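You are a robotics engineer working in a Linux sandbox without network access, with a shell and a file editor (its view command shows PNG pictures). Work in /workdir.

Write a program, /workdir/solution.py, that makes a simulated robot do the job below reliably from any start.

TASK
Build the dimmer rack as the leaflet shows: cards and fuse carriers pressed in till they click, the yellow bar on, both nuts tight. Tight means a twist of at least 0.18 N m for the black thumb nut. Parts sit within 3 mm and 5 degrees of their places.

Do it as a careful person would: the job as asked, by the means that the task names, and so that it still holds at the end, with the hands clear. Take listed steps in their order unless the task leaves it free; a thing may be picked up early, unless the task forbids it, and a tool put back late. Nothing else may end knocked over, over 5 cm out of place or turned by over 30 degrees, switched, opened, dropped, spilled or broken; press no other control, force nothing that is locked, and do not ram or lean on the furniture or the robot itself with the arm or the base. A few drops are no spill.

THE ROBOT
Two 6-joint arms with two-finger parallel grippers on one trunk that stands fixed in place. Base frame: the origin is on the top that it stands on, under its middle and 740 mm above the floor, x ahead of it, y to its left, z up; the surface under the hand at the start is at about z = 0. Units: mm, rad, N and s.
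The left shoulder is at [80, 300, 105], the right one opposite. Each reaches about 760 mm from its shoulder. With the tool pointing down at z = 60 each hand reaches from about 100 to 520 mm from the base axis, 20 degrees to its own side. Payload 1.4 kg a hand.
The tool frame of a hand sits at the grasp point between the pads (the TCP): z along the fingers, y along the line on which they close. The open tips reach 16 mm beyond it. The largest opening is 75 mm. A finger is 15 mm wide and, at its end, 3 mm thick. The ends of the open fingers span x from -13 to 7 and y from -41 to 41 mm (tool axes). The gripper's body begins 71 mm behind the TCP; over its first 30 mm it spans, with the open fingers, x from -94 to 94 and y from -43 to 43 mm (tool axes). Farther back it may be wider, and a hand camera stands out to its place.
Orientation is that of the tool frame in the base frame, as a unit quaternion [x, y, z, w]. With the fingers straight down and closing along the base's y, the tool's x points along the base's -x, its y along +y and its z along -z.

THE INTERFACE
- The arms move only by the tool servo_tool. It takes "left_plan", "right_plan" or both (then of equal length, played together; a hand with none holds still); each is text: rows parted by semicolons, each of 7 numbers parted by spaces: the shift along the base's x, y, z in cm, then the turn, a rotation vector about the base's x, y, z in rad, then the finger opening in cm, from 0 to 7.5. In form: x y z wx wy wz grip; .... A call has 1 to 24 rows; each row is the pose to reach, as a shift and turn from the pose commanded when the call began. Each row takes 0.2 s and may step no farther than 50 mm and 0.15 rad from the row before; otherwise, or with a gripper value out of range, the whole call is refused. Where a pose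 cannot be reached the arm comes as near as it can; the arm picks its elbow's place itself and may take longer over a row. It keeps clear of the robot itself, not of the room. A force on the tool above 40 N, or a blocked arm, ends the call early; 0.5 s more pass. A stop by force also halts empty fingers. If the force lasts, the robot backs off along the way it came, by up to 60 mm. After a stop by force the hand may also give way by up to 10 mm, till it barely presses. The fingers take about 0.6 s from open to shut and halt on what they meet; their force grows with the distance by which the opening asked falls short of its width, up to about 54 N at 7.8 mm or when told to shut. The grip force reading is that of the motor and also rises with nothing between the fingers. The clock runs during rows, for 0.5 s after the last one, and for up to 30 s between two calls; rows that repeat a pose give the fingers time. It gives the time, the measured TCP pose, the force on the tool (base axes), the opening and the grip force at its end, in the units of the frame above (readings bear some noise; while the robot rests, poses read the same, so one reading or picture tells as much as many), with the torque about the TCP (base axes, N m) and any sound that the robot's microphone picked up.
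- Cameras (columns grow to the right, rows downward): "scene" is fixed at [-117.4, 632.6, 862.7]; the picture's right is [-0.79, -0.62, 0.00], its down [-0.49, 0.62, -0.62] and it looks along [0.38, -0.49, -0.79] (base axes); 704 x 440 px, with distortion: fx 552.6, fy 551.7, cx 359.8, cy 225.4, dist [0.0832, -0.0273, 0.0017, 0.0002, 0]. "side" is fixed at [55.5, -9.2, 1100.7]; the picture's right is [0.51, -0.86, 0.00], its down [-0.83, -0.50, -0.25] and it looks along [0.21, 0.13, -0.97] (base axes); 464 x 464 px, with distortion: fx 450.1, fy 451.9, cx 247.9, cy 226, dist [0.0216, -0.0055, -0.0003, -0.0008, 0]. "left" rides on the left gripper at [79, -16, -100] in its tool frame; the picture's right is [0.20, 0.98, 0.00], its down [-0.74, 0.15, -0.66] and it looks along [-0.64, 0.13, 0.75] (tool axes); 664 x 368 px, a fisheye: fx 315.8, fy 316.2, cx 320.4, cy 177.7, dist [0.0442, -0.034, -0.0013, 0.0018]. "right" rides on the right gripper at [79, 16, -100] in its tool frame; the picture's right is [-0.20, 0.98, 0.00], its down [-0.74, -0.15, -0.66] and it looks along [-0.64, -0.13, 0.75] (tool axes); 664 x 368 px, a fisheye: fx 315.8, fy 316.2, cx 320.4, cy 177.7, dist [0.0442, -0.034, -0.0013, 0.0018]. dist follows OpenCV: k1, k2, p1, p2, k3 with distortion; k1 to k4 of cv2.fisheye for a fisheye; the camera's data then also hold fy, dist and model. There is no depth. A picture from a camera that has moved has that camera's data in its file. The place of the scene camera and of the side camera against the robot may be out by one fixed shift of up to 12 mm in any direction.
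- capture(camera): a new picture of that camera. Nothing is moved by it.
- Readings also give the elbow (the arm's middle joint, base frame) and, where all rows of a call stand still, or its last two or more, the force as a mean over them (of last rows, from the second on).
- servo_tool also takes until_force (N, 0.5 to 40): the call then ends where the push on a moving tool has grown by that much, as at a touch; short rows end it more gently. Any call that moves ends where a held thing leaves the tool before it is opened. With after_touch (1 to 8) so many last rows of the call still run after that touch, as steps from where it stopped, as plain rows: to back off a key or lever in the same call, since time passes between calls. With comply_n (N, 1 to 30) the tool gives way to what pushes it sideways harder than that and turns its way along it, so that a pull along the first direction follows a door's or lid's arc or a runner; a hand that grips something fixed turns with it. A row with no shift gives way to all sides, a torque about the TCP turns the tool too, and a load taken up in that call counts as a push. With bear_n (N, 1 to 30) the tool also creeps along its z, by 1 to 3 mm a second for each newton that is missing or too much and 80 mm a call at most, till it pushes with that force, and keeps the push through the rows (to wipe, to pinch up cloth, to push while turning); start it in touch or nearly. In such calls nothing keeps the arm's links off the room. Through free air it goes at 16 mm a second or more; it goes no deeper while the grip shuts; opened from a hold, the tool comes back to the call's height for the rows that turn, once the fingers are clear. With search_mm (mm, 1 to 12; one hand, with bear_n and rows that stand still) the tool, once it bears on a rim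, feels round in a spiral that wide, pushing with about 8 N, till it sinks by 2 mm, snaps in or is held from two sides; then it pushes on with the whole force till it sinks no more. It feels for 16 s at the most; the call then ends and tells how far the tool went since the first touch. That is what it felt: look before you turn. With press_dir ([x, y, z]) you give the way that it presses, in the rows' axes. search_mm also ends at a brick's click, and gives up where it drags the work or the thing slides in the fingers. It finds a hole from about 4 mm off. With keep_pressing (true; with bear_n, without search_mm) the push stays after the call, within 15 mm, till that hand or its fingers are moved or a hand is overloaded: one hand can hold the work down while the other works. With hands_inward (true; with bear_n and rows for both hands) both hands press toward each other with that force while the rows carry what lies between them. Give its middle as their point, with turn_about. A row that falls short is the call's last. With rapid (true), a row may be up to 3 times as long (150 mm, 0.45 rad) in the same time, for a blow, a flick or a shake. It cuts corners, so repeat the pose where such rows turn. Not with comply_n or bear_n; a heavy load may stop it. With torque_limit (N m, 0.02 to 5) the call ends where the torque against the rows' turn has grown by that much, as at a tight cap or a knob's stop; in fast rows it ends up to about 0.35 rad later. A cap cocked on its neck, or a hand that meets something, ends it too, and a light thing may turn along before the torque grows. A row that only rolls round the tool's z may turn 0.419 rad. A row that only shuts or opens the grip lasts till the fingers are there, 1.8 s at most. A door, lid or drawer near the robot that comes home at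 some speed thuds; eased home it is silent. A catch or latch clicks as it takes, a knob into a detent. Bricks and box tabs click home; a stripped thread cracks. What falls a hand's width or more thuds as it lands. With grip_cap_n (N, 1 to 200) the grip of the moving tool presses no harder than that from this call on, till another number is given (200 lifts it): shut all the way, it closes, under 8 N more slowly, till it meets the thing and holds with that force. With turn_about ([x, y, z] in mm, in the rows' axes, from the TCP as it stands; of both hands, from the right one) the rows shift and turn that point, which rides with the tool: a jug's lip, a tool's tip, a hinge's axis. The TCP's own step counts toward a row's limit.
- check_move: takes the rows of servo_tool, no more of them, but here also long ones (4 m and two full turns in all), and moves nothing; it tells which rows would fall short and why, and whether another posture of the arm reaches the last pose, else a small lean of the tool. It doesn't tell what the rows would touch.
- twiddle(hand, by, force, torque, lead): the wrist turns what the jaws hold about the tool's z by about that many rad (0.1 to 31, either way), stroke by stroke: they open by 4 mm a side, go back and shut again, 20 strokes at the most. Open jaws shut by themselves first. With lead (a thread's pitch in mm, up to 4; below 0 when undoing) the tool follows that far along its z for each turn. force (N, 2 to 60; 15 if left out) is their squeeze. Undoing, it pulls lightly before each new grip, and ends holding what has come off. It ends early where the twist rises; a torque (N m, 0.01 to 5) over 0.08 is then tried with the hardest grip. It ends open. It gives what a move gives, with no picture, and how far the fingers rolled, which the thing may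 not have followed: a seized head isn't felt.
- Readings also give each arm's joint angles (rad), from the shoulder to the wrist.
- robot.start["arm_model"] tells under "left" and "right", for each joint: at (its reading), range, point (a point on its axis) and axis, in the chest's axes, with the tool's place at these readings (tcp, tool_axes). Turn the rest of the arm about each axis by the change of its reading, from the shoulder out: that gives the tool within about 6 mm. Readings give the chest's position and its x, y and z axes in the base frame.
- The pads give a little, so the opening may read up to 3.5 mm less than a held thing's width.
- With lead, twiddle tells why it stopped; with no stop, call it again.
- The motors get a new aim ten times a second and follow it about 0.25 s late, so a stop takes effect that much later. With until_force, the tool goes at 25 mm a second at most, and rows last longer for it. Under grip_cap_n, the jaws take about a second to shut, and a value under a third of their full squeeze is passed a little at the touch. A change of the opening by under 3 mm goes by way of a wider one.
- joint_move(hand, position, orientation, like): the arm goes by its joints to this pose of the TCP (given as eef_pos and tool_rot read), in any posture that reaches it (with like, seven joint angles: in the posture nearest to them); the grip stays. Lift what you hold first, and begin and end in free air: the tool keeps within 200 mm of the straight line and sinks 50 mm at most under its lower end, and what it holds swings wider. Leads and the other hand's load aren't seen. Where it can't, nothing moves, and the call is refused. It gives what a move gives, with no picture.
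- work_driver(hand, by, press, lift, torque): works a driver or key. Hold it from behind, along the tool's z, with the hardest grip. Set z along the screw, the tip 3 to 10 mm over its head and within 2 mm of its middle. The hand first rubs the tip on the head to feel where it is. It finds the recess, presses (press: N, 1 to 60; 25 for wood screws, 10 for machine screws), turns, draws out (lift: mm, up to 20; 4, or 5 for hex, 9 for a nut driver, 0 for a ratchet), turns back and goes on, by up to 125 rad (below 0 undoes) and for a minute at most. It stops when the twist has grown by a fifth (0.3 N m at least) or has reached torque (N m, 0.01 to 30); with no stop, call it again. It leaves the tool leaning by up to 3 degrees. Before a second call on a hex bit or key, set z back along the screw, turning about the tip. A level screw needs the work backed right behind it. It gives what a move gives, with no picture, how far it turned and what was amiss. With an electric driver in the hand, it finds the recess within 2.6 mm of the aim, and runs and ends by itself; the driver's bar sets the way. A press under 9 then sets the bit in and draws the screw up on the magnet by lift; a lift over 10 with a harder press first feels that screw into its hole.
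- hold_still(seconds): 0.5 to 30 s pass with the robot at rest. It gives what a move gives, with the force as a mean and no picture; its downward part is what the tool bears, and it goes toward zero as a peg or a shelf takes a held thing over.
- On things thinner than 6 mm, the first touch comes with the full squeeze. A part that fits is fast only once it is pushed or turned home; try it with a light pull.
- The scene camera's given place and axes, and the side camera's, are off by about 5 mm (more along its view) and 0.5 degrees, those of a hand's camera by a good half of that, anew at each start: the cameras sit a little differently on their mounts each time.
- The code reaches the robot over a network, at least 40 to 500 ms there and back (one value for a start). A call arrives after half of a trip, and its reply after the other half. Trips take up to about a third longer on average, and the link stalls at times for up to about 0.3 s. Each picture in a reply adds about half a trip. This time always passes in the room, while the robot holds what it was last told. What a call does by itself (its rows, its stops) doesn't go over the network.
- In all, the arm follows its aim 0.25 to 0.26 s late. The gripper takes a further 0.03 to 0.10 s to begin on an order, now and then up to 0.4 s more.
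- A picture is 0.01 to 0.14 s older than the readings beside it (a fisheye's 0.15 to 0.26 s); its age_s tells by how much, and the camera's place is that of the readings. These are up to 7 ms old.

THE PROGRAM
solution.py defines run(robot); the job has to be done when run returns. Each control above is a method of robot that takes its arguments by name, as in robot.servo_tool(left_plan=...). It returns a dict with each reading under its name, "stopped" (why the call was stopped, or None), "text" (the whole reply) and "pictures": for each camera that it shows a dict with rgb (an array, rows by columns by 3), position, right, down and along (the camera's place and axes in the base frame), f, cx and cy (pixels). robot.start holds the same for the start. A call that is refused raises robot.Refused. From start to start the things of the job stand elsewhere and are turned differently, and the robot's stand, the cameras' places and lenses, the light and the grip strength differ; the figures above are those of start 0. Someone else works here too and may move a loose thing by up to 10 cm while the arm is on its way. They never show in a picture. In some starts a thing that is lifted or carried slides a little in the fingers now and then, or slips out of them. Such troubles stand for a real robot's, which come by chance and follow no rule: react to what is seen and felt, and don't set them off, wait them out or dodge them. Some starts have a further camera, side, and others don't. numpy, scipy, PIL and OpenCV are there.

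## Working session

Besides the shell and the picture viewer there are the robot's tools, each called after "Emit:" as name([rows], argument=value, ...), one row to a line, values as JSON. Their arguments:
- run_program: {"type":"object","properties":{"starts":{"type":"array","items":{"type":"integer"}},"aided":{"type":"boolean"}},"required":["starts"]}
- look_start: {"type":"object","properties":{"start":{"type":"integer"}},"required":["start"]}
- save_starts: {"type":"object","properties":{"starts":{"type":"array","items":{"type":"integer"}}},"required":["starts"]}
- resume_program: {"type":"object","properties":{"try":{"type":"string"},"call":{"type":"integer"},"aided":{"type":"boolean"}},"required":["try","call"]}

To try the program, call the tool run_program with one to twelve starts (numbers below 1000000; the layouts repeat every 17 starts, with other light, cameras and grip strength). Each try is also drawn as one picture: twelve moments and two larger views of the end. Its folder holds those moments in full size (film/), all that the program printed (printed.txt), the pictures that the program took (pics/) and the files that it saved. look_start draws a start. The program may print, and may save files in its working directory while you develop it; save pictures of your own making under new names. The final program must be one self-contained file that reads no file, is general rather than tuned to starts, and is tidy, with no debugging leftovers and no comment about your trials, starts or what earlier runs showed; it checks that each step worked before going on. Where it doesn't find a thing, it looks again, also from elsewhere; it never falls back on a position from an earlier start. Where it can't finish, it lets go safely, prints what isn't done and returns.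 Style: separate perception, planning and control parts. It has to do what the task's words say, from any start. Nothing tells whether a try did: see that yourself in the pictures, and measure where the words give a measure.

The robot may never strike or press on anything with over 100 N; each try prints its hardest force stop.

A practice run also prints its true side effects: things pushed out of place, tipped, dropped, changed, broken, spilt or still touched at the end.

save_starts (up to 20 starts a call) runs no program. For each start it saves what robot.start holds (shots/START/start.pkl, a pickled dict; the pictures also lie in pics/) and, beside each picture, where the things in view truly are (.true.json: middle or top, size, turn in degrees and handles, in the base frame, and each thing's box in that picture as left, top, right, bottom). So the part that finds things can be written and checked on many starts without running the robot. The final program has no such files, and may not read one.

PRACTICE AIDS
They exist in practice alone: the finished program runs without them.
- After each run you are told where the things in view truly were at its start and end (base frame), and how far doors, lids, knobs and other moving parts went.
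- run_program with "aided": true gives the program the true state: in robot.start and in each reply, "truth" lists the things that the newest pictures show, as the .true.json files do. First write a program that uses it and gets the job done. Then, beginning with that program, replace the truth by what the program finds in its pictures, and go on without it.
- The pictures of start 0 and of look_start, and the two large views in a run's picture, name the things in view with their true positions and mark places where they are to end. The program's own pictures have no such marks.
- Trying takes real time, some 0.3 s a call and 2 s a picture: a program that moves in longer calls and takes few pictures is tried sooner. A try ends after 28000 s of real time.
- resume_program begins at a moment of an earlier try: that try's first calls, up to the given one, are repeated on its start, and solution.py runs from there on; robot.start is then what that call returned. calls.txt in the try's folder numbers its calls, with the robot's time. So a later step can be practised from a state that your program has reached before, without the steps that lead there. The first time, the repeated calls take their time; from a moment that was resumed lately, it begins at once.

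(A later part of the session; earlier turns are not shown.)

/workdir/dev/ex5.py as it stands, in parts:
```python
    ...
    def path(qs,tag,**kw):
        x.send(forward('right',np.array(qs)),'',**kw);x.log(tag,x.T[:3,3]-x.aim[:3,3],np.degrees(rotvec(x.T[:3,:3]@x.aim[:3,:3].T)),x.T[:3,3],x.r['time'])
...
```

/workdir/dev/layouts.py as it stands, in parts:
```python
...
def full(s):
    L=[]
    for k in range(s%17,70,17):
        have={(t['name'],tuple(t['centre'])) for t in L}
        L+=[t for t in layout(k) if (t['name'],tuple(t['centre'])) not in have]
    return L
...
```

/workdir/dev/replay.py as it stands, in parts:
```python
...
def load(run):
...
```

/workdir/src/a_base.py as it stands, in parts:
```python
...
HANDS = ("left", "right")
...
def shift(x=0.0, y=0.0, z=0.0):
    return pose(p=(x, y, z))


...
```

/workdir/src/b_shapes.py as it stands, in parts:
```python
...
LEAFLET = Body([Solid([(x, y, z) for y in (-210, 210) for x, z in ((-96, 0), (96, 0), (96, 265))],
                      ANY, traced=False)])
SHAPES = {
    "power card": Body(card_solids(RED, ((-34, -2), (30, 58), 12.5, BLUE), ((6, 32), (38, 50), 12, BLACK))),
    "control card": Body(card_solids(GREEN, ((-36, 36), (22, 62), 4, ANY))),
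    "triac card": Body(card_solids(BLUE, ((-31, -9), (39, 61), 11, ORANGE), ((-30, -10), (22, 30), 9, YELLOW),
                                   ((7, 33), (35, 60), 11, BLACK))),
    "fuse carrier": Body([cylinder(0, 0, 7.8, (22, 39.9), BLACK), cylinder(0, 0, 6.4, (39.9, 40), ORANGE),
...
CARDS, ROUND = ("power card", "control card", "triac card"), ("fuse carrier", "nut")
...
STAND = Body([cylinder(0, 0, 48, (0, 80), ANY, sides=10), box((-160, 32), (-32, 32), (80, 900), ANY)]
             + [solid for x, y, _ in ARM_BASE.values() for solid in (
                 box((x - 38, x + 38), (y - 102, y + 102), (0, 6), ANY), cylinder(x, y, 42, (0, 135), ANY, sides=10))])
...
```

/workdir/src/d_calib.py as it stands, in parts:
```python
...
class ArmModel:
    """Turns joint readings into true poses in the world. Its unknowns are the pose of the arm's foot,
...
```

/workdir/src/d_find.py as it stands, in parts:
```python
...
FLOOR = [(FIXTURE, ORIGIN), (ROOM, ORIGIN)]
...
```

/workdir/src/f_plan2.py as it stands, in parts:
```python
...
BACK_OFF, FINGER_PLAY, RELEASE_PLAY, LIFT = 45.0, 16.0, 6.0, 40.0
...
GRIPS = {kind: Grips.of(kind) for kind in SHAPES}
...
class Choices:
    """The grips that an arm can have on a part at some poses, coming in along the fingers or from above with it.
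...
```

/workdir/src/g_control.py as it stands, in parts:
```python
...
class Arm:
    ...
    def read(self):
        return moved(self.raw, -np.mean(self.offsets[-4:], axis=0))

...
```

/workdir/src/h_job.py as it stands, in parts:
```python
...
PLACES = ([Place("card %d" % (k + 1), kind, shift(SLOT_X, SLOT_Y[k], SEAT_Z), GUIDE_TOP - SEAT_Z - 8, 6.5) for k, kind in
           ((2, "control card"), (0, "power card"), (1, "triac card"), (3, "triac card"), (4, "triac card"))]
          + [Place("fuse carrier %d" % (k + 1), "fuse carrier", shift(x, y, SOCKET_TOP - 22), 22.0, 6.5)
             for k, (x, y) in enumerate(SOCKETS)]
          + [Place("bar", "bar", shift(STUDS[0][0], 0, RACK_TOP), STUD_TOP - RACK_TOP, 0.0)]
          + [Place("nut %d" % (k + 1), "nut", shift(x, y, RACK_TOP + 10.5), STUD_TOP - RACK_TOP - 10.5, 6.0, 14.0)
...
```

```bash
cd /workdir && sed -n '/c47 v18/,/c72 v25/p' runs/017_start2/dev.txt | grep -v "capture" | cut -c1-200; echo; sed -n '/c46 v18/,/c89 v26/p' runs/017_start19/dev.txt | grep -v "capture" | cut -c1-200
```

```text
[140 c47 v18 cpu10]     servo_tool right {'right_plan': 22} t 121.6 F [-0.1, -0.4, 1.5] Mz 0.01 gap 75.0 0.1  
[175 c47 v18 cpu28]    found control card [-168.26 -144.38   18.4 ] tilt 73 gain 2.43 share 0.90
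[175 c47 v18 cpu28]    found power card [-158.89   62.08   31.08] tilt 53 gain 2.35 share 0.91
[175 c47 v18 cpu28]    found triac card [140.81 215.32  18.94] tilt 92 gain 2.25 share 0.86
[175 c47 v18 cpu28]    found triac card [ 31.91 331.05  37.49] tilt 78 gain 2.30 share 0.83
[175 c47 v18 cpu28]    found bar [-120.21  252.17   23.38] tilt 0 gain 2.30 share 0.90
[175 c47 v18 cpu28]    found triac card [  97.17 -198.42   19.  ] tilt 88 gain 2.03 share 0.83
[175 c47 v18 cpu28]    found nut [ -88.09 -154.08   15.58] tilt 1 gain 2.15 share 0.91
[175 c47 v18 cpu28]    found nut [78.91 89.96 15.68] tilt 6 gain 1.68 share 0.93
[175 c47 v18 cpu28]    found fuse carrier [ -85.2  -441.39   20.41] tilt 1 gain 1.23 share 0.85
[175 c47 v18 cpu28]    found fuse carrier [ -90.01 -392.49   20.61] tilt 1 gain 1.26 share 0.79
[175 c47 v18 cpu28]    found fuse carrier [ -34.12 -400.39   20.3 ] tilt 1 gain 1.29 share 0.78
[175 c47 v18 cpu28] PLACE nut 1
[175 c47 v18 cpu28] CHECKPOINT nut 1
[178 c47 v18 cpu29]   route nut [78.91 89.96 15.68] pick left fit cost 0.9 w26@[-0.  0. 10.] z[-0.3  0.  -1. ] x[ 1.   0.  -0.3] False [-70.24 105.79 132.66]
[193 c48 v18 cpu29]     servo_tool left {'left_plan': 15} t 145.1 F [-0.92, 0.38, -0.32] Mz 0.01 gap 42.0 0.0  
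[195 c49 v19 cpu29]       look left share 0.65 off [ 0.06 -0.4   0.95  0.11 -0.01 -0.11]
[195 c49 v19 cpu30]       locate nut gain 0.00 share 0.00 cells 0 by [0. 0. 0. 0. 0. 0.]
[195 c49 v19 cpu30]       again  nut gain 0.00 share 0.00 cells 0 by [0. 0. 0. 0. 0. 0.]
[195 c49 v19 cpu30] LOST nut
[201 c50 v19 cpu30]     servo_tool left {'left_plan': 24} t 151.6 F [-0.7, 2.4, -0.5] Mz -0.03 gap 75.0 0.0  
[202 c51 v19 cpu30]     servo_tool left {'left_plan': 2} t 152.8 F [0.23, 0.6, -0.44] Mz 0.02 gap 75.0 0.1  
[205 c52 v20 cpu30]       look left share 0.79 off [ 0.24 -0.05 -0.93  0.11  0.08 -0.03]
[208 c53 v20 cpu30]     servo_tool left {'left_plan': 15} t 157.2 F [1.26, -0.45, 0.79] Mz 0.0 gap 75.0 0.1  
[210 c54 v21 cpu31]       look left share 0.90 off [-0.13 -0.59  0.23  0.03 -0.03  0.25]
[216 c55 v21 cpu31]     servo_tool right {'right_plan': 22} t 163.1 F [-0.24, -0.34, 0.01] Mz -0.02 gap 75.0 0.2  
[219 c56 v22 cpu31]       look right share 0.75 off [ 2.18  1.81 -0.02 -0.03  0.22  0.32]
[224 c57 v22 cpu31]     servo_tool left {'left_plan': 15} t 167.8 F [0.39, 0.03, 0.42] Mz 0.0 gap 75.0 0.1  
[226 c58 v23 cpu31]       look left share 0.70 off [-0.93 -1.07 -1.12 -0.01  0.05 -0.09]
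[229 c58 v23 cpu34]    found nut [79.11 90.5  15.8 ] tilt 2 gain 1.83 share 0.89
[229 c58 v23 cpu34] CHECKPOINT nut 1
[231 c58 v23 cpu36]   route nut [79.11 90.5  15.8 ] pick left fit cost 1.1 w26@[ 0.  0. 10.] z[-0.1  0.  -1. ] x[ 1.   0.  -0.1] False [-68.92 105.42 132.91]
[239 c59 v23 cpu36]     servo_tool right {'right_plan': 21} t 177.4 F [-0.4, 1.0, -0.6] Mz 0.04 gap 75.0 0.1  
[243 c60 v23 cpu36]     servo_tool left {'left_plan': 18} t 181.8 F [-0.51, -0.08, -0.04] Mz 0.01 gap 42.0 0.0  
[246 c61 v24 cpu36]       look left share 0.72 off [-0.88 -0.13  0.28 -0.05 -0.03  0.22]
[246 c61 v24 cpu36]       locate nut gain 0.87 share 0.62 cells 23 by [-0.23 -0.19 -0.14 -0.07  0.04 -0.06]
[246 c61 v24 cpu36]       again  nut gain 0.87 share 0.62 cells 23 by [-0.23 -0.19 -0.14 -0.07  0.04 -0.06]
[247 c62 v24 cpu36]     servo_tool left {'left_plan': 4} t 183.9 F [0.0, -0.2, 0.1] Mz -0.04 gap 42.0 0.0  
[247 c62 v24 cpu36]          settle [-1.8   0.71  2.22]
[249 c63 v24 cpu36]     servo_tool left {'left_plan': 3} t 185.3 F [-0.3, 0.0, -0.4] Mz 0.01 gap 42.0 0.0  
[249 c63 v24 cpu36]          settle [-0.57 -0.62 -1.2 ]
[250 c64 v24 cpu36]     servo_tool left {'left_plan': 3} t 186.6 F [-0.5, 0.4, -0.7] Mz -0.02 gap 42.0 0.1  
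[250 c64 v24 cpu36]          settle [ 2.46 -1.89 -0.02]
[251 c65 v24 cpu36]     servo_tool left {'left_plan': 3} t 188.0 F [-1.4, 0.5, 0.0] Mz 0.0 gap 42.0 0.1  
[254 c66 v24 cpu36]     servo_tool left {'left_plan': 6, 'until_force': 12} t 189.9 F [0.7, -0.3, 0.5] Mz -0.03 gap 42.0 0.2  
[254 c66 v24 cpu36]          settle [-1.34 -0.05  3.52]
[255 c67 v24 cpu36]     servo_tool left {'left_plan': 3} t 191.2 F [-0.3, -0.9, 0.3] Mz -0.01 gap 42.0 0.0  
[255 c67 v24 cpu36]          settle [ 0.38 -0.56 -1.49]
[256 c68 v24 cpu36]     servo_tool left {'left_plan': 3} t 192.6 F [-0.7, 0.7, 0.5] Mz 0.01 gap 42.0 0.1  
[256 c68 v24 cpu36]          settle [ 0.48  0.13 -1.68]
[257 c69 v24 cpu36]     servo_tool left {'left_plan': 3} t 193.9 F [-0.8, -0.5, -0.3] Mz 0.0 gap 42.0 0.0  
[259 c70 v24 cpu36]     servo_tool left {'left_plan': 2} t 195.2 F [0.3, -0.13, 0.57] Mz -0.06 gap 23.8 59.3  
[259 c70 v24 cpu36]       gripped nut width 26.0 gap 23.8 off [ 0.05  0.18  1.02 -0.04  0.13  0.07]
[264 c71 v24 cpu36]     servo_tool left {'left_plan': 7} t 197.4 F [0.2, 0.0, -0.4] Mz -0.02 gap 23.8 58.5  
[266 c72 v25 cpu36]       look left share 0.76 off [-0.52 -0.31  0.42  0.02  0.07  0.1 ]

[128 c46 v18 cpu10]     servo_tool right {'right_plan': 20} t 110.2 F [-0.2, 0.0, -0.5] Mz 0.01 gap 75.0 0.0  
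[151 c46 v18 cpu29]    found power card [-158.9    62.14   31.28] tilt 53 gain 2.38 share 0.92
[151 c46 v18 cpu29]    found control card [-168.31 -144.41   18.26] tilt 74 gain 2.40 share 0.88
[151 c46 v18 cpu29]    found bar [-119.95  252.05   23.19] tilt 1 gain 2.38 share 0.99
[151 c46 v18 cpu29]    found triac card [ 31.8  331.03  37.51] tilt 78 gain 2.27 share 0.85
[151 c46 v18 cpu29]    found triac card [  97.57 -198.28   19.04] tilt 88 gain 2.19 share 0.84
[151 c46 v18 cpu29]    found triac card [141.07 215.54  18.46] tilt 91 gain 2.18 share 0.88
[151 c46 v18 cpu29]    found nut [ -88.09 -154.32   15.68] tilt 2 gain 2.22 share 0.92
[151 c46 v18 cpu29]    found nut [79.17 90.09 15.34] tilt 1 gain 1.76 share 0.93
[151 c46 v18 cpu29]    found fuse carrier [ -85.19 -441.52   20.24] tilt 1 gain 1.45 share 0.85
[151 c46 v18 cpu29]    found fuse carrier [ -34.2  -400.54   20.49] tilt 1 gain 1.35 share 0.83
[151 c46 v18 cpu29]    found fuse carrier [ -90.24 -392.61   20.4 ] tilt 1 gain 1.28 share 0.82
[151 c46 v18 cpu29] PLACE fuse carrier 1
[151 c46 v18 cpu29] CHECKPOINT fuse carrier 1
[175 c46 v18 cpu39]   route fuse carrier [ -90.24 -392.61   20.4 ] pick right lay cost 13.2 w16@[ 2.  0. 32.] z[-0.8  0.  -0.6] x[ 0.6  0.  -0.8] False [  49.07 -422.37   17.4 ]
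[197 c47 v18 cpu39]     servo_tool right {'right_plan': 13} t 142.5 F [-0.13, -0.21, 0.26] Mz -0.03 gap 32.2 0.0  
[199 c48 v19 cpu39]       look right share 0.84 off [ 1.19 -1.27  0.88  0.11  0.05  0.07]
[199 c48 v19 cpu39]       locate fuse carrier gain 1.74 share 0.82 cells 365 by [-0.39  0.03  0.37  0.79  0.37  0.63]
[200 c49 v19 cpu39]     servo_tool right {'right_plan': 4} t 144.2 F [0.4, -0.5, -0.2] Mz 0.01 gap 32.2 0.1  
[200 c49 v19 cpu39]          settle [-0.49 -1.11  1.53]
[201 c50 v19 cpu39]     servo_tool right {'right_plan': 3} t 145.4 F [-0.6, -0.9, 0.1] Mz 0.04 gap 32.2 0.1  
[201 c50 v19 cpu39]          settle [ 0.11 -0.18  0.09]
[203 c51 v19 cpu39]     servo_tool right {'right_plan': 6, 'until_force': 12} t 147.2 F [0.4, -0.5, 1.1] Mz 0.01 gap 32.2 0.0  
[203 c51 v19 cpu39]          settle [ 0.2  -0.54  0.06]
[204 c52 v19 cpu39]     servo_tool right {'right_plan': 2} t 148.4 F [-0.25, -0.62, 0.78] Mz 0.02 gap 14.5 59.3  
[204 c52 v19 cpu39]       gripped fuse carrier width 16.0 gap 14.5 off [-0.05 -0.54  0.41 -0.01  0.03  0.39]
[206 c53 v19 cpu39]     servo_tool right {'right_plan': 6} t 150.2 F [-0.3, 0.3, -1.0] Mz 0.03 gap 14.5 59.3  
[209 c54 v20 cpu39]       look right share 0.85 off [ 0.58 -1.08 -0.   -0.02 -0.21  0.04]
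[209 c54 v20 cpu39]       locate fuse carrier gain 1.20 share 0.67 cells 312 by [-0.3   0.27 -0.15  0.52  0.41  0.04]
[209 c54 v20 cpu39]       again  fuse carrier gain 1.20 share 0.67 cells 312 by [-0.3   0.27 -0.15  0.52  0.41  0.04]
[209 c54 v20 cpu39] CHECKPOINT fuse carrier 1
[210 c54 v20 cpu40] TROUBLE there is no way to get a fuse carrier to its place
[210 c54 v20 cpu40] CHECKPOINT fuse carrier 1
[212 c54 v20 cpu42]   route fuse carrier [ -90.6  -391.01   56.86] held right pass cost 16.3 w16@[-1. -1. 32.] z[ 0.7  0.4 -0.6] x[-0.5 -0.3 -0.8] w16@[-0.  0. 31.] z[-1.   0.   0.3] x[ 0.3 -0.   1. ]
[225 c55 v20 cpu42]     servo_tool right {'right_plan': 24} t 158.7 F [-1.1, -2.0, 0.1] Mz 0.03 gap 14.5 59.0  
[230 c56 v20 cpu42]     servo_tool right {'right_plan': 9} t 161.1 F [-0.21, -0.26, 0.55] Mz 0.03 gap 14.5 58.4  
[233 c57 v21 cpu42]       look right share 0.85 off [ 0.33  0.42  0.61  0.28  0.1  -0.27]
[233 c57 v21 cpu42]       locate fuse carrier gain 1.30 share 0.63 cells 312 by [-0.41  0.07  0.15  0.04  0.25  0.02]
[233 c57 v21 cpu42]       again  fuse carrier gain 1.30 share 0.63 cells 312 by [-0.41  0.07  0.15  0.04  0.25  0.02]
[239 c58 v21 cpu42]     servo_tool left {'left_plan': 17} t 165.4 F [-0.17, 0.08, -0.11] Mz 0.02 gap 32.2 0.2  
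[241 c59 v22 cpu42]       look left share 0.88 off [-0.34  0.4   1.06 -0.02  0.17 -0.13]
[241 c59 v22 cpu43]       locate fuse carrier gain 1.14 share 0.57 cells 278 by [ 1.39  0.74  0.46  0.45 -0.83 -0.02]
[242 c59 v22 cpu43]       again  fuse carrier gain 1.14 share 0.57 cells 278 by [ 1.39  0.74  0.46  0.45 -0.83 -0.02]
[244 c60 v22 cpu43]     servo_tool left {'left_plan': 4} t 167.1 F [-0.3, 0.4, -0.4] Mz -0.03 gap 32.2 0.0  
[244 c60 v22 cpu43]          settle [-2.    0.16  2.9 ]
[247 c61 v22 cpu43]     servo_tool left {'left_plan': 3} t 168.3 F [0.2, 0.0, 0.5] Mz 0.0 gap 32.2 0.0  
[247 c61 v22 cpu43]          settle [-0.03 -0.2  -1.1 ]
[248 c62 v22 cpu43]     servo_tool left {'left_plan': 3} t 169.5 F [0.6, 0.4, 1.2] Mz 0.05 gap 32.2 0.1  
[248 c62 v22 cpu43]          settle [ 0.58 -0.1  -1.11]
[250 c63 v22 cpu43]     servo_tool left {'left_plan': 3} t 170.7 F [-0.8, 0.8, -0.4] Mz -0.02 gap 32.2 0.1  
[252 c64 v22 cpu43]     servo_tool left {'left_plan': 6, 'until_force': 12} t 172.5 F [-0.3, 0.6, -0.5] Mz -0.02 gap 32.2 0.0  
[252 c64 v22 cpu43]          settle [-1.22  0.11  1.62]
[254 c65 v22 cpu43]     servo_tool left {'left_plan': 3} t 173.7 F [0.5, 0.8, 1.1] Mz -0.02 gap 32.2 0.1  
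[254 c65 v22 cpu43]          settle [ 0.5  -0.36  0.19]
[261 c66 v22 cpu43]     servo_tool left {'left_plan': 2} t 179.4 F [0.16, 0.47, 0.15] Mz -0.04 gap 21.9 59.3  
[261 c66 v22 cpu43]       gripped fuse carrier width 16.0 gap 21.9 off [ 0.4   1.87  1.04 -0.24  0.02 -0.07]
[263 c67 v22 cpu43]     servo_tool left {'left_plan': 2} t 180.6 F [0.27, 0.71, 0.73] Mz -0.01 gap 37.7 0.0  
[266 c68 v22 cpu43]     servo_tool left {'left_plan': 6} t 182.4 F [0.8, 0.1, -0.4] Mz 0.01 gap 38.0 0.0  
[266 c68 v22 cpu43] TROUBLE the fingers didn't get the fuse carrier
[266 c68 v22 cpu43] CHECKPOINT fuse carrier 1
[268 c68 v22 cpu44]   route fuse carrier [ 30.31  53.55 254.07] held right pass cost 16.5 w16@[-2. -2. 32.] z[ 0.7  0.4 -0.6] x[-0.5 -0.3 -0.8] w16@[-0.  0. 31.] z[-0.9  0.   0.4] x[ 0.4 -0.   0.9] [ 
[273 c69 v22 cpu44]     servo_tool left {'left_plan': 16} t 187.6 F [0.3, 0.0, 1.3] Mz 0.02 gap 38.0 0.0  
[275 c70 v22 cpu44]     servo_tool right {'right_plan': 8} t 189.8 F [-0.81, -0.99, -0.52] Mz -0.03 gap 14.5 59.1  
[277 c71 v23 cpu44]       look right share 0.61 off [-2.08 -1.34  0.29 -0.1   0.1  -0.65]
[277 c71 v23 cpu44]       locate fuse carrier gain 1.36 share 0.60 cells 313 by [-0.6  -1.15 -0.79 -0.72  0.42 -0.1 ]
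[277 c71 v23 cpu44]       again  fuse carrier gain 1.36 share 0.60 cells 313 by [-0.6  -1.15 -0.79 -0.72  0.42 -0.1 ]
[283 c72 v23 cpu44]     servo_tool left {'left_plan': 21} t 194.9 F [0.13, 0.28, 0.55] Mz -0.03 gap 32.0 0.0  
[284 c73 v24 cpu45]       look left share 0.76 off [-0.21  1.07 -0.08  0.17  0.08 -0.17]
[284 c73 v24 cpu45]       locate fuse carrier gain 0.64 share 0.67 cells 296 by [ 0.43  0.46  0.01  0.04 -0.25 -0.07]
[284 c73 v24 cpu45]       again  fuse carrier gain 0.64 share 0.67 cells 296 by [ 0.43  0.46  0.01  0.04 -0.25 -0.07]
[286 c74 v24 cpu45]     servo_tool left {'left_plan': 4} t 196.7 F [-0.6, 0.7, 0.4] Mz 0.03 gap 32.0 0.0  
[286 c74 v24 cpu45]          settle [ 1.37 -0.47  0.11]
[287 c75 v24 cpu45]     servo_tool left {'left_plan': 3} t 197.8 F [0.0, 0.3, 0.0] Mz -0.03 gap 32.0 0.1  
[287 c75 v24 cpu45]          settle [ 0.5  -0.08 -1.47]
[289 c76 v24 cpu45]     servo_tool left {'left_plan': 3} t 199.0 F [0.4, 0.1, 0.1] Mz -0.02 gap 32.0 0.0  
[289 c76 v24 cpu45]          settle [-0.46  0.41 -1.83]
[290 c77 v24 cpu45]     servo_tool left {'left_plan': 3} t 200.2 F [-0.4, -0.2, -0.2] Mz 0.0 gap 32.0 0.1  
[293 c78 v24 cpu45]     servo_tool left {'left_plan': 6, 'until_force': 12} t 202.0 F [0.0, 0.6, 0.5] Mz -0.02 gap 32.0 0.1  
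[293 c78 v24 cpu45]          settle [-0.67  0.07  3.44]
[294 c79 v24 cpu45]     servo_tool left {'left_plan': 3} t 203.2 F [-0.1, 0.0, 0.8] Mz -0.04 gap 31.7 0.1  
[294 c79 v24 cpu45]          settle [ 0.05 -0.5   0.81]
[296 c80 v24 cpu45]     servo_tool left {'left_plan': 3} t 204.4 F [-0.1, 0.1, 0.4] Mz -0.03 gap 31.7 0.1  
[296 c80 v24 cpu45]          settle [ 0.05 -0.4   0.61]
[302 c81 v24 cpu45]     servo_tool left {'left_plan': 2} t 210.2 F [0.47, 0.61, 0.44] Mz -0.02 gap 20.7 59.0  
[302 c81 v24 cpu45]       gripped fuse carrier width 16.0 gap 20.7 off [ 0.58  1.24  0.3  -0.35  0.26 -0.2 ]
[303 c82 v24 cpu45]     servo_tool left {'left_plan': 2} t 211.3 F [-0.12, 0.21, 0.19] Mz 0.01 gap 36.8 0.1  
[306 c83 v24 cpu45]     servo_tool left {'left_plan': 6} t 213.1 F [0.8, -0.2, 0.3] Mz 0.02 gap 36.8 0.1  
[306 c83 v24 cpu45] TROUBLE the fingers didn't get the fuse carrier
[306 c83 v24 cpu45] PLACE fuse carrier 2
[306 c83 v24 cpu45] CHECKPOINT fuse carrier 2
[307 c83 v24 cpu45]   route fuse carrier [ 30.89  99.84 176.71] held right fit cost 0.6 w16@[-2. -1. 33.] z[ 0.7  0.4 -0.6] x[-0.5 -0.3 -0.8] False [-120.82   -5.09   68.75]
[313 c84 v24 cpu46]     servo_tool right {'right_plan': 19} t 218.3 F [-0.29, -1.16, -0.5] Mz -0.02 gap 14.5 58.5  
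[319 c85 v24 cpu46]     servo_tool left {'left_plan': 24} t 224.3 F [0.3, 0.2, 0.3] Mz 0.02 gap 74.8 0.1  
[323 c86 v24 cpu46]     servo_tool left {'left_plan': 10} t 226.9 F [0.83, -0.14, 0.27] Mz -0.01 gap 74.8 0.0  
[325 c87 v25 cpu46]       look left share 0.77 off [-1.23 -0.13 -0.71  0.18  0.26 -0.04]
[327 c88 v26 cpu46]       look right share 0.84 off [-0.22  0.23 -0.69  0.27  0.04  0.11]
[327 c88 v26 cpu47]       locate fuse carrier gain 1.26 share 0.80 cells 618 by [-0.29 -0.12 -0.01 -0.6   0.61  0.01]
[332 c89 v26 cpu47]     servo_tool right {'right_plan': 13} t 230.8 F [0.9, 0.6, -0.9] Mz 0.01 gap 14.5 58.6  
```

```bash
cd /workdir && cat tmp/p1.py dev/fake.py dev/load.py; cat dev/layouts.py; ls runs
```

```text
exec(open('/workdir/dev/replay.py').read())
for run in sys.argv[1:]:
    sc,views,D=load(run)
    found=pickle.load(open(f'/workdir/tmp/found_{run}.pkl','rb'))
    sc.leaflet=[(LEAFLET,pickle.load(open(f'/workdir/tmp/leaf_{run}.pkl','rb')))]
    job=Job.__new__(Job);job.scene=sc;job.arms=sc.arms;job.rng=sc.rng
    for k,T in found: sc.parts.append(Part(k,T,np.eye(6)))
    print('==',run,'board in base',-sc.models['left'].stand[:3,3])
    for place in PLACES:
        t=time.time();parts=[p for p in sc.parts if p.kind==place.kind and not p.place]
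        routes=[r for r in (job.route_for(p,place) for p in parts) if r]
        if not routes:
            print(place.name,'NO ROUTE',len(parts),'%.1fs'%(time.time()-t))
            if parts: parts[0].place=place;parts[0].T=place.T
            continue
        r=min(routes,key=lambda r:r.cost)
        print(place.name,sc.middle_of(r.part).round(),'tilt %.0f'%np.degrees(np.arccos(r.part.T[2,2])),r.hand,r.action,'cost %.1f'%r.cost,describe(r.grips,r.grip),r.action=='pass' and describe(r.grips,r.take),'%.1fs'%(time.time()-t))
        r.part.place=place;r.part.T=place.T
# a robot that only follows its rows, to test the planning offline
import pickle
class Fake:
    class Refused(Exception): pass
    def __init__(s,start):
        s.start=pickle.load(open(f'/workdir/shots/{start}/start.pkl','rb'));s.T={h:pose(Rotation.from_quat(s.start[h+'_tool_rot']).as_matrix(),s.start[h+'_eef_pos']) for h in HANDS};s.gap={h:75. for h in HANDS};s.n=0
    def rep(s):
        r={'stopped':None,'text':''}
        for h in HANDS: r.update({h+'_tool_rot':Rotation.from_matrix(s.T[h][:3,:3]).as_quat(),h+'_eef_pos':s.T[h][:3,3],h+'_finger_gap':s.gap[h],h+'_force':[0,0,0],h+'_ft_torque':[0,0,0]})
        return r
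    def servo_tool(s,**kw):
        for h in HANDS:
            if h+'_plan' in kw:
                R=np.array([[float(x) for x in r.split()] for r in kw[h+'_plan'].split(';')]);assert len(R)<=24;s.n+=len(R)
                P=pose(rot(R[:,3:6])@s.T[h][:3,:3],s.T[h][:3,3]+R[:,:3]*10);d,a=gap_between(np.r_[[s.T[h]],P[:-1]],P);assert d.max()<=50 and a.max()<=.15,(d,a)
                s.T[h]=P[-1];s.gap[h]=R[-1,6]*10
        return s.rep()
    def capture(s,camera):
        C=s.T[camera]@MOUNT[camera];p=dict(s.start['pictures'][camera]);p.update(right=C[:3,0],down=C[:3,1],along=C[:3,2],position=C[:3,3]);return {'pictures':{camera:p}}
import glob,pickle,sys,os,time
for _f in sorted(glob.glob('/workdir/src/*.py')): exec(compile(open(_f).read(),_f,'exec'))
np.set_printoptions(precision=2,suppress=True,linewidth=200)
exec(open('/workdir/dev/fake.py').read())
log=print
def describe(G,g):
    T=G.T[g];return 'w%.0f@%s z%s x%s'%(G.width[g],apply(T,(0,0,10)).round(),T[:3,2].round(1),T[:3,0].round(1))
import json,glob,numpy as np
def layout(s):
    things={}
    for f in glob.glob(f'/workdir/shots/{s}/pics/*.true.json'):
        for t in json.load(open(f))['things']:
            things[(t['name'],tuple(t['centre']))]=t
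    return list(things.values())
def full(s):
    L=[]
    for k in range(s%17,70,17):
        have={(t['name'],tuple(t['centre'])) for t in L}
        L+=[t for t in layout(k) if (t['name'],tuple(t['centre'])) not in have]
    return L
def board(L):
    b=[t['centre'] for t in L if 'kitting' in t['name']] or [np.add(t['centre'],(50,0,0)) for t in L if 'case' in t['name']]
    return np.array([*b[0][:2],0.]) if b else np.zeros(3)
if __name__=='__main__':
  for s in range(17):
    L=full(s);b=board(L)
    print('--',s,'board',b[:2])
    for key in('card','fuse','nut'):
        print('   ',' | '.join('%s(%d,%d,%d)t%d y%d'%(t['name'][0] if key=='card' else '',*(t['centre']-b),t['tilt'],t['yaw']) for t in L if key in t['name']))
003_start0
004_start0
004_start12
005_start0
006_start0
006_start11
007_start1
007_start14
007_start15
007_start2
007_start3
007_start4
007_start5
007_start6
007_start8
007_start9
008_start12
008_start2
008_start7
009_start12
009_start2
010_start2
011_start12
011_start2
012_start2
013_start2
014_start12
014_start2
015_start2
016_start2
017_start12
017_start19
017_start2
017_start7
017_start9
```

```bash
cd /workdir && python3 dev/layouts.py; cat > tmp/p2.py <<'E'
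exec(open('/workdir/dev/load.py').read())
# which fit grips exist for each place, hand and board position
rng=np.random.default_rng(0)
for bx in (325,375):
  for by in (-185,-85,15,115):
    models={h:ArmModel(h,shift(-bx,-by,0)) for h in HANDS}
    print('board',bx,by)
    for k,place in enumerate(PLACES):
        if place.kind in CARDS: continue
        obs=FLOOR+[(STAND,models['left'].base),(LEAFLET,shift(280,0))]+[(SHAPES[p.kind],p.T) for p in PLACES[:k]]
        g=GRIPS[place.kind];out=[]
        for h in HANDS:
            c=Choices(models[h],g,place.T[None],np.where(g.fits,g.cost,np.inf),obs,0.0,place.rise,place.back,RELEASE_PLAY)
            ang=np.degrees(np.arccos(-g.T[:,2,2])).round()
            out.append(h[0]+' '+' '.join('%d:%.1f'%(a,c.by_grip[ang==a].min()) for a in np.unique(ang) if np.isfinite(c.by_grip[ang==a].min())))
        print('  ',place.name[-6:],' | '.join(out))
E
python3 tmp/p2.py
```

```text
-- 0 board [375. 115.]
    p(-5,249,60)t2 y-90 | t(-10,366,20)t87 y151 | c(-27,-184,36)t79 y-154 | t(-144,-346,28)t57 y7 | t(39,199,43)t127 y90
    (-196,-39,20)t0 y116 | (-217,-152,20)t0 y29 | (-143,-199,16)t90 y90
    (-123,-456,8)t0 y-17 | (95,-6,16)t0 y91
-- 1 board [0. 0.]
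    p(461,-130,20)t89 y-157 | t(306,122,52)t65 y104 | c(441,-430,58)t4 y81 | t(189,-405,16)t84 y29 | t(210,-143,30)t54 y-9
    (209,-357,8)t90 y21 | (288,-583,20)t0 y171 | (211,-570,20)t0 y124
    (270,-630,8)t0 y45 | (316,-487,16)t0 y-99 | (375,572,83)t0 y-90
-- 2 board [375.  15.]
    p(-159,62,31)t53 y-22 | t(32,331,37)t77 y-85 | c(-168,-144,18)t74 y16 | t(97,-198,20)t87 y-164 | t(141,215,19)t91 y129
    (-90,-392,20)t0 y73 | (-85,-441,20)t0 y15 | (-34,-400,20)t0 y-118
    (79,90,16)t0 y-25 | (-88,-154,16)t0 y27
-- 3 board [375.  65.]
    p(-177,214,24)t63 y134 | t(37,363,30)t88 y-90 | c(-213,-315,9)t81 y-178 | t(81,-163,38)t119 y-80 | t(-167,117,25)t79 y-31
    (-154,-411,20)t0 y154 | (-93,-238,28)t0 y132 | (-42,-321,28)t0 y-136
    (25,-340,16)t0 y-163 | (66,-74,16)t0 y58
-- 4 board [375.  15.]
    p(-232,136,12)t89 y152 | t(-2,349,20)t88 y145 | c(-131,-374,28)t57 y42 | t(-55,-173,39)t121 y-93 | t(77,322,34)t79 y-1
    (98,-83,28)t0 y173 | (-227,-301,8)t90 y-113 | (-180,-229,20)t0 y90
    (-17,-314,16)t0 y-55 | (-192,-74,8)t0 y43
-- 5 board [375. 115.]
    p(2,285,35)t70 y-99 | t(-31,358,20)t87 y-82 | c(44,-180,44)t128 y-100 | t(-200,-193,15)t85 y46 | t(-5,189,60)t2 y-90
    (-161,-44,20)t0 y-80 | (-180,-392,20)t0 y-143 | (-23,-148,16)t90 y-132
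    (62,-305,16)t0 y-26 | (1,-329,16)t0 y-10
-- 6 board [375.  15.]
    p(137,227,22)t108 y173 | t(-19,304,47)t43 y117 | c(-246,-90,9)t81 y-122 | t(-101,-195,58)t5 y-74 | t(63,327,38)t54 y-153
    (-65,-275,28)t0 y104 | (-204,-254,20)t0 y-4 | (64,-139,28)t0 y177
    (-157,-257,11)t48 y179 | (-68,-387,11)t52 y-168
-- 7 board [375. 115.]
    p(-151,95,25)t60 y-5 | t(-5,309,60)t2 y-90 | c(66,-318,16)t81 y-93 | t(-202,-173,15)t85 y-21 | t(123,-1,19)t90 y91
    (-55,-286,28)t0 y17 | (86,-190,28)t0 y-77 | (0,-365,28)t0 y-112
    (-55,-344,16)t0 y-55 | (-61,-162,16)t0 y68
-- 8 board [325. 115.]
    p(60,189,58)t4 y126 | t(-58,378,19)t84 y-65 | c(-186,-262,14)t80 y6 | t(122,-89,16)t81 y169 | t(-161,334,28)t79 y-10
    (-72,-413,20)t0 y83 | (-176,-161,8)t90 y-96 | (-122,-251,29)t8 y-148
    (-221,-103,8)t0 y-100 | (-229,-160,8)t0 y-146
-- 9 board [375. -85.]
    p(-248,214,12)t89 y-129 | t(-21,313,40)t79 y-165 | c(76,-246,35)t79 y15 | t(-147,-99,35)t72 y46 | t(-137,48,39)t40 y3
    (-77,-247,28)t180 y89 | (-14,-343,28)t0 y-138 | (27,-179,28)t0 y-166
    (47,-325,16)t0 y-120 | (96,-54,16)t0 y24 | (0,757,83)t0 y-90
-- 10 board [375.  15.]
    p(-165,168,19)t68 y12 | t(71,406,17)t98 y-127 | c(-178,-301,25)t79 y-1 | t(-183,-125,20)t76 y63 | t(122,98,20)t87 y7
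    (-147,-422,20)t0 y110 | (72,-187,28)t0 y128
    (-203,2,8)t0 y145 | (-76,-243,16)t0 y110
-- 11 board [ 375. -185.]
    p(-234,326,12)t89 y111 | t(-149,157,25)t60 y-11 | c(-229,-57,9)t81 y-156 | t(129,-175,20)t87 y-22 | t(-5,189,60)t2 y-90
    (-101,-436,20)t0 y110 | (-90,-155,28)t0 y-126 | (-199,-173,20)t180 y-104
    (93,-269,16)t0 y82 | (-25,-175,16)t0 y-143 | (0,757,83)t0 y-90
-- 12 board [375.  15.]
    p(-5,249,60)t2 y-90 | t(103,268,20)t87 y116 | c(97,-195,16)t81 y-160 | t(-250,-80,12)t87 y-179 | t(-42,395,17)t79 y-76
    (-127,-428,20)t0 y162 | (-45,-231,28)t0 y-139 | (-10,-148,28)t0 y110
    (-216,-265,8)t0 y-143 | (26,-357,16)t0 y81
-- 13 board [375. -85.]
    p(-21,204,34)t67 y-11 | t(-17,379,11)t87 y-109 | c(-6,-297,16)t81 y-127 | t(-5,-191,60)t3 y-90 | t(-206,72,12)t87 y-93
    (-207,-380,20)t0 y32 | (-104,-382,11)t99 y-20 | (-168,-142,20)t0 y-123
    (-261,-129,8)t0 y6 | (-138,-324,16)t0 y174 | (0,757,83)t0 y-90
-- 14 board [325. -35.]
    p(-23,320,34)t79 y-168 | t(-218,225,61)t2 y-136 | c(90,-285,16)t81 y-16 | t(-5,-191,60)t2 y-90 | t(127,28,19)t90 y95
    (-211,-39,20)t0 y43 | (-10,-308,28)t0 y-21 | (-199,-177,20)t0 y148
    (-161,-308,11)t49 y-42 | (-146,-180,16)t0 y-143
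-- 15 board [375.  15.]
    p(81,196,42)t80 y-153 | t(75,244,43)t79 y44 | c(74,-227,37)t69 y169 | t(-58,-486,12)t87 y-67 | t(37,364,27)t67 y-91
    (-145,-224,28)t0 y-18 | (-201,-311,20)t0 y-114 | (-197,-134,20)t0 y-30
    (90,-62,16)t0 y71 | (9,-343,16)t0 y-141
-- 16 board [375.  65.]
    p(-5,249,60)t3 y-90 | t(41,340,37)t73 y-91 | c(9,-142,56)t18 y-90 | t(23,-268,36)t79 y-158 | t(47,190,48)t85 y167
    (-133,-193,28)t0 y-74 | (-168,-297,20)t0 y-172 | (-176,-132,20)t0 y-86
    (-29,-357,16)t0 y-99 | (-150,-392,9)t9 y-152
board 325 -185
   rier 1 l 8:1.3 15:0.7 23:0.7 30:0.7 38:0.8 45:0.9 52:1.0 60:1.1 68:1.1 | r 0:0.6 8:0.7 15:0.6 23:0.7 30:0.7 38:0.8 45:0.9 52:1.0 60:1.2 68:1.5
   rier 2 l 15:1.4 23:0.7 30:0.7 38:0.8 45:0.9 52:1.0 60:1.1 | r 0:0.7 8:0.7 15:0.7 23:0.7 30:0.8 38:0.8 45:0.9 52:1.1 60:1.2
   rier 3 l 30:1.2 38:0.8 45:0.9 52:1.0 60:1.1 68:1.3 | r 0:0.7 8:0.7 15:0.7 23:0.7 30:0.8 38:0.9 45:1.0 52:1.2 60:1.4
   bar l 30:1.4 40:1.2 50:1.5 | r 0:1.2 10:1.0 20:1.0 30:1.2 40:1.5 50:2.1
   nut 1 l 8:1.2 15:0.4 | r 0:0.7 8:0.4 15:0.2
   nut 2 l  | r 0:0.8 8:0.7 15:0.5
board 325 -85
   rier 1 l 0:0.7 8:0.7 15:0.6 23:0.7 30:0.7 38:0.8 45:0.9 52:1.0 60:1.1 68:1.2 | r 0:0.6 8:0.6 15:0.6 23:0.7 30:0.7 38:0.8 45:0.9 52:1.0 60:1.1 68:1.3
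   rier 2 l 0:0.9 8:0.8 15:0.6 23:0.7 30:0.7 38:0.8 45:0.9 52:1.0 60:1.1 68:1.1 | r 0:0.6 8:0.6 15:0.6 23:0.7 30:0.7 38:0.8 45:0.9 52:1.0 60:1.1 68:1.4
   rier 3 l 8:1.3 15:0.7 23:0.7 30:0.7 38:0.8 45:0.9 52:1.0 60:1.1 68:1.1 | r 0:0.6 8:0.6 15:0.6 23:0.7 30:0.7 38:0.8 45:0.9 52:1.0 60:1.2 68:1.5
   bar l 10:2.2 20:0.9 30:1.0 40:1.2 50:1.5 | r 0:1.3 10:0.8 20:0.8 30:1.0 40:1.2 50:1.5
   nut 1 l 0:0.9 8:0.5 15:0.2 | r 0:1.1 8:0.7 15:0.2
   nut 2 l  | r 0:0.6 8:0.4 15:0.3
board 325 15
   rier 1 l 0:0.6 8:0.6 15:0.6 23:0.7 30:0.7 38:0.8 45:0.9 52:1.0 60:1.2 68:1.4 | r 0:0.8 8:0.7 15:0.6 23:0.7 30:0.7 38:0.8 45:0.9 52:1.0 60:1.1 68:1.2
   rier 2 l 0:0.7 8:0.6 15:0.6 23:0.7 30:0.7 38:0.8 45:0.9 52:1.0 60:1.1 68:1.2 | r 0:0.7 8:0.6 15:0.6 23:0.7 30:0.7 38:0.8 45:0.9 52:1.0 60:1.1 68:1.3
   rier 3 l 0:0.7 8:0.7 15:0.6 23:0.7 30:0.7 38:0.8 45:0.9 52:1.0 60:1.1 68:1.2 | r 0:0.6 8:0.6 15:0.6 23:0.7 30:0.7 38:0.8 45:0.9 52:1.0 60:1.1 68:1.3
   bar l 0:2.4 10:0.9 20:0.8 30:1.0 40:1.2 50:1.5 | r 10:1.0 20:0.8 30:1.0 40:1.2 50:1.5
   nut 1 l 0:0.6 8:0.3 15:0.2 | r 15:1.3
   nut 2 l 8:1.3 15:0.5 | r 0:0.7 8:0.3 15:0.2
board 325 115
   rier 1 l 0:0.6 8:0.6 15:0.6 23:0.7 30:0.8 38:0.8 45:0.9 52:1.0 60:1.2 68:1.5 | r 8:1.7 15:1.5 23:0.7 30:0.7 38:0.8 45:0.9 52:1.0 60:1.1 68:1.1
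   rier 2 l 0:0.6 8:0.6 15:0.6 23:0.7 30:0.7 38:0.8 45:0.9 52:1.0 60:1.2 68:1.4 | r 0:1.3 8:1.0 15:0.7 23:0.7 30:0.7 38:0.8 45:0.9 52:1.0 60:1.1 68:1.1
   rier 3 l 0:0.6 8:0.6 15:0.6 23:0.7 30:0.7 38:0.8 45:0.9 52:1.0 60:1.2 68:1.4 | r 0:0.8 8:0.7 15:0.6 23:0.7 30:0.7 38:0.8 45:0.9 52:1.0 60:1.1 68:1.2
   bar l 0:1.2 10:0.9 20:0.9 30:1.0 40:1.2 50:1.6 | r 20:1.0 30:1.0 40:1.2 50:1.5
   nut 1 l 0:0.7 8:0.5 15:0.3 | r 
   nut 2 l 0:0.9 8:0.5 15:0.2 | r 0:1.0 8:0.6 15:0.2
board 375 -185
   rier 1 l 8:1.5 15:0.9 23:0.7 30:0.7 38:0.8 45:0.9 52:1.0 60:1.1 68:1.1 | r 0:0.6 8:0.6 15:0.6 23:0.7 30:0.7 38:0.8 45:0.9 52:1.0 60:1.1 68:1.4
   rier 2 l 30:0.7 38:0.8 45:0.9 52:1.0 60:1.1 68:1.1 | r 0:0.6 8:0.6 15:0.6 23:0.7 30:0.7 38:0.8 45:0.9 52:1.0 60:1.2 68:1.4
   rier 3 l 38:0.8 45:0.9 52:1.0 60:1.1 68:1.1 | r 0:0.7 8:0.7 15:0.6 23:0.7 30:0.7 38:0.8 45:0.9 52:1.0 60:1.2 68:1.4
   bar l 30:2.2 40:1.2 50:1.5 | r 0:1.2 10:1.0 20:1.0 30:1.2 40:1.5 50:1.9
   nut 1 l 15:0.9 | r 0:0.7 8:0.4 15:0.2
   nut 2 l  | r 0:0.6 8:0.5 15:0.4
board 375 -85
   rier 1 l 0:0.8 8:0.7 15:0.6 23:0.7 30:0.7 38:0.8 45:0.9 52:1.0 60:1.1 68:1.1 | r 0:0.7 8:0.7 15:0.6 23:0.7 30:0.7 38:0.8 45:0.9 52:1.0 60:1.1 68:1.2
   rier 2 l 0:1.2 8:1.0 15:0.7 23:0.7 30:0.7 38:0.8 45:0.9 52:1.0 60:1.1 68:1.1 | r 0:0.6 8:0.6 15:0.6 23:0.7 30:0.7 38:0.8 45:0.9 52:1.0 60:1.1 68:1.3
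   rier 3 l 8:1.5 15:0.9 23:0.7 30:0.7 38:0.8 45:0.9 52:1.0 60:1.1 68:1.1 | r 0:0.6 8:0.6 15:0.6 23:0.7 30:0.7 38:0.8 45:0.9 52:1.0 60:1.1 68:1.4
   bar l 20:1.1 30:1.0 40:1.2 50:1.5 | r 0:1.6 10:0.9 20:0.9 30:1.0 40:1.2 50:1.5
   nut 1 l 0:1.2 8:0.7 15:0.2 | r 8:1.0 15:0.3
   nut 2 l  | r 0:0.6 8:0.4 15:0.3
board 375 15
   rier 1 l 0:0.6 8:0.6 15:0.6 23:0.7 30:0.7 38:0.8 45:0.9 52:1.0 60:1.1 68:1.2 | r 0:1.0 8:0.9 15:0.6 23:0.7 30:0.7 38:0.8 45:0.9 52:1.0 60:1.1 68:1.1
   rier 2 l 0:0.7 8:0.6 15:0.6 23:0.7 30:0.7 38:0.8 45:0.9 52:1.0 60:1.1 68:1.2 | r 0:0.7 8:0.7 15:0.6 23:0.7 30:0.7 38:0.8 45:0.9 52:1.0 60:1.1 68:1.2
   rier 3 l 0:0.8 8:0.7 15:0.6 23:0.7 30:0.7 38:0.8 45:0.9 52:1.0 60:1.1 68:1.1 | r 0:0.7 8:0.6 15:0.6 23:0.7 30:0.7 38:0.8 45:0.9 52:1.0 60:1.1 68:1.2
   bar l 10:1.1 20:0.8 30:1.0 40:1.2 50:1.5 | r 10:1.5 20:0.9 30:1.0 40:1.2 50:1.5
   nut 1 l 0:0.7 8:0.4 15:0.2 | r 
   nut 2 l 15:1.1 | r 0:0.7 8:0.4 15:0.2
board 375 115
   rier 1 l 0:0.6 8:0.6 15:0.6 23:0.7 30:0.7 38:0.8 45:0.9 52:1.0 60:1.2 68:1.4 | r 23:0.7 30:0.7 38:0.8 45:0.9 52:1.0 60:1.1 68:1.1
   rier 2 l 0:0.6 8:0.6 15:0.6 23:0.7 30:0.7 38:0.8 45:0.9 52:1.0 60:1.1 68:1.4 | r 0:2.1 8:1.1 15:0.7 23:0.7 30:0.7 38:0.8 45:0.9 52:1.0 60:1.1 68:1.1
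   rier 3 l 0:0.6 8:0.7 15:0.6 23:0.7 30:0.7 38:0.8 45:0.9 52:1.0 60:1.1 68:1.2 | r 0:1.0 8:0.9 15:0.6 23:0.7 30:0.7 38:0.8 45:0.9 52:1.0 60:1.1 68:1.1
   bar l 0:1.4 10:0.9 20:0.9 30:1.0 40:1.2 50:1.6 | r 20:1.8 30:1.0 40:1.2 50:1.5
   nut 1 l 0:0.6 8:0.4 15:0.3 | r 
   nut 2 l 0:1.3 8:0.8 15:0.3 | r 8:1.0 15:0.3
```

```bash
cd /workdir && python3 - <<'E'
import sys;sys.path.insert(0,'dev')
from layouts import *
for s in (1,9,11,13,2):
    L=full(s);print(s,[(t['name'],t['centre'],t['size']) for t in L if not any(w in t['name'] for w in('card','fuse','bar'))])
E
ls pics shots/9/pics; python3 - <<'E'
import pickle,cv2,numpy as np
D=pickle.load(open('/workdir/runs/017_start9/dev.pkl','rb'))
st=pickle.load(open('/workdir/shots/9/start.pkl','rb'))
im=st['pictures']['scene']['rgb'][...,::-1]
cv2.imwrite('/workdir/tmp/a.png',cv2.resize(np.ascontiguousarray(im),None,fx=2,fy=2,interpolation=cv2.INTER_CUBIC))
E
```

```text
1 [('black thumb nut', [270.0, -630.0, 8.0], [26.0, 26.0, 15.0]), ('black thumb nut', [316.0, -487.0, 16.0], [26.0, 26.0, 15.0]), ('scrap tray', [245.0, 495.0, 13.0], [100.0, 85.0, 25.0]), ('red thumb nut', [375.0, 572.0, 83.0], [26.0, 26.0, 15.0]), ('burnt module', [375.0, 670.0, 59.0], [28.0, 42.0, 28.0]), ('heater controller block', [375.0, 670.0, 43.0], [230.0, 100.0, 85.0])]
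9 [('black thumb nut', [422.0, -410.0, 16.0], [26.0, 26.0, 15.0]), ('black thumb nut', [471.0, -139.0, 16.0], [26.0, 26.0, 15.0]), ('dimmer rack case', [325.0, -85.0, 66.0], [240.0, 164.0, 115.0]), ('rack kitting board', [375.0, -85.0, 22.0], [760.0, 300.0, 44.0]), ('leaflet', [658.0, -115.0, 133.0], [420.0, 193.0, 265.0]), ('scrap tray', [245.0, 595.0, 13.0], [100.0, 85.0, 25.0]), ('red thumb nut', [375.0, 672.0, 83.0], [26.0, 26.0, 15.0])]
11 [('black thumb nut', [468.0, -454.0, 16.0], [26.0, 26.0, 15.0]), ('black thumb nut', [350.0, -360.0, 16.0], [26.0, 26.0, 15.0]), ('dimmer rack case', [325.0, -185.0, 66.0], [240.0, 164.0, 115.0]), ('rack kitting board', [375.0, -185.0, 22.0], [760.0, 300.0, 44.0]), ('scrap tray', [245.0, 495.0, 13.0], [100.0, 85.0, 25.0]), ('red thumb nut', [375.0, 572.0, 83.0], [26.0, 26.0, 15.0]), ('leaflet', [668.0, -153.0, 133.0], [420.0, 193.0, 265.0])]
13 [('black thumb nut', [114.0, -214.0, 8.0], [26.0, 26.0, 15.0]), ('black thumb nut', [237.0, -409.0, 16.0], [26.0, 26.0, 15.0]), ('dimmer rack case', [325.0, -85.0, 66.0], [240.0, 164.0, 115.0]), ('rack kitting board', [375.0, -85.0, 22.0], [760.0, 300.0, 44.0]), ('leaflet', [654.0, -128.0, 133.0], [420.0, 193.0, 265.0]), ('scrap tray', [245.0, 595.0, 13.0], [100.0, 85.0, 25.0]), ('red thumb nut', [375.0, 672.0, 83.0], [26.0, 26.0, 15.0])]
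2 [('black thumb nut', [454.0, 105.0, 16.0], [26.0, 26.0, 15.0]), ('black thumb nut', [287.0, -139.0, 16.0], [26.0, 26.0, 15.0]), ('dimmer rack case', [325.0, 15.0, 66.0], [240.0, 164.0, 115.0]), ('rack kitting board', [375.0, 15.0, 22.0], [760.0, 300.0, 44.0]), ('leaflet', [668.0, 88.0, 133.0], [420.0, 193.0, 265.0]), ('scrap tray', [245.0, 695.0, 13.0], [100.0, 85.0, 25.0])]
pics:

shots/9/pics:
000_left.json
000_left.png
000_left.true.json
000_right.json
000_right.png
000_right.true.json
000_scene.json
000_scene.png
000_scene.true.json
000_side.json
000_side.png
000_side.true.json
```

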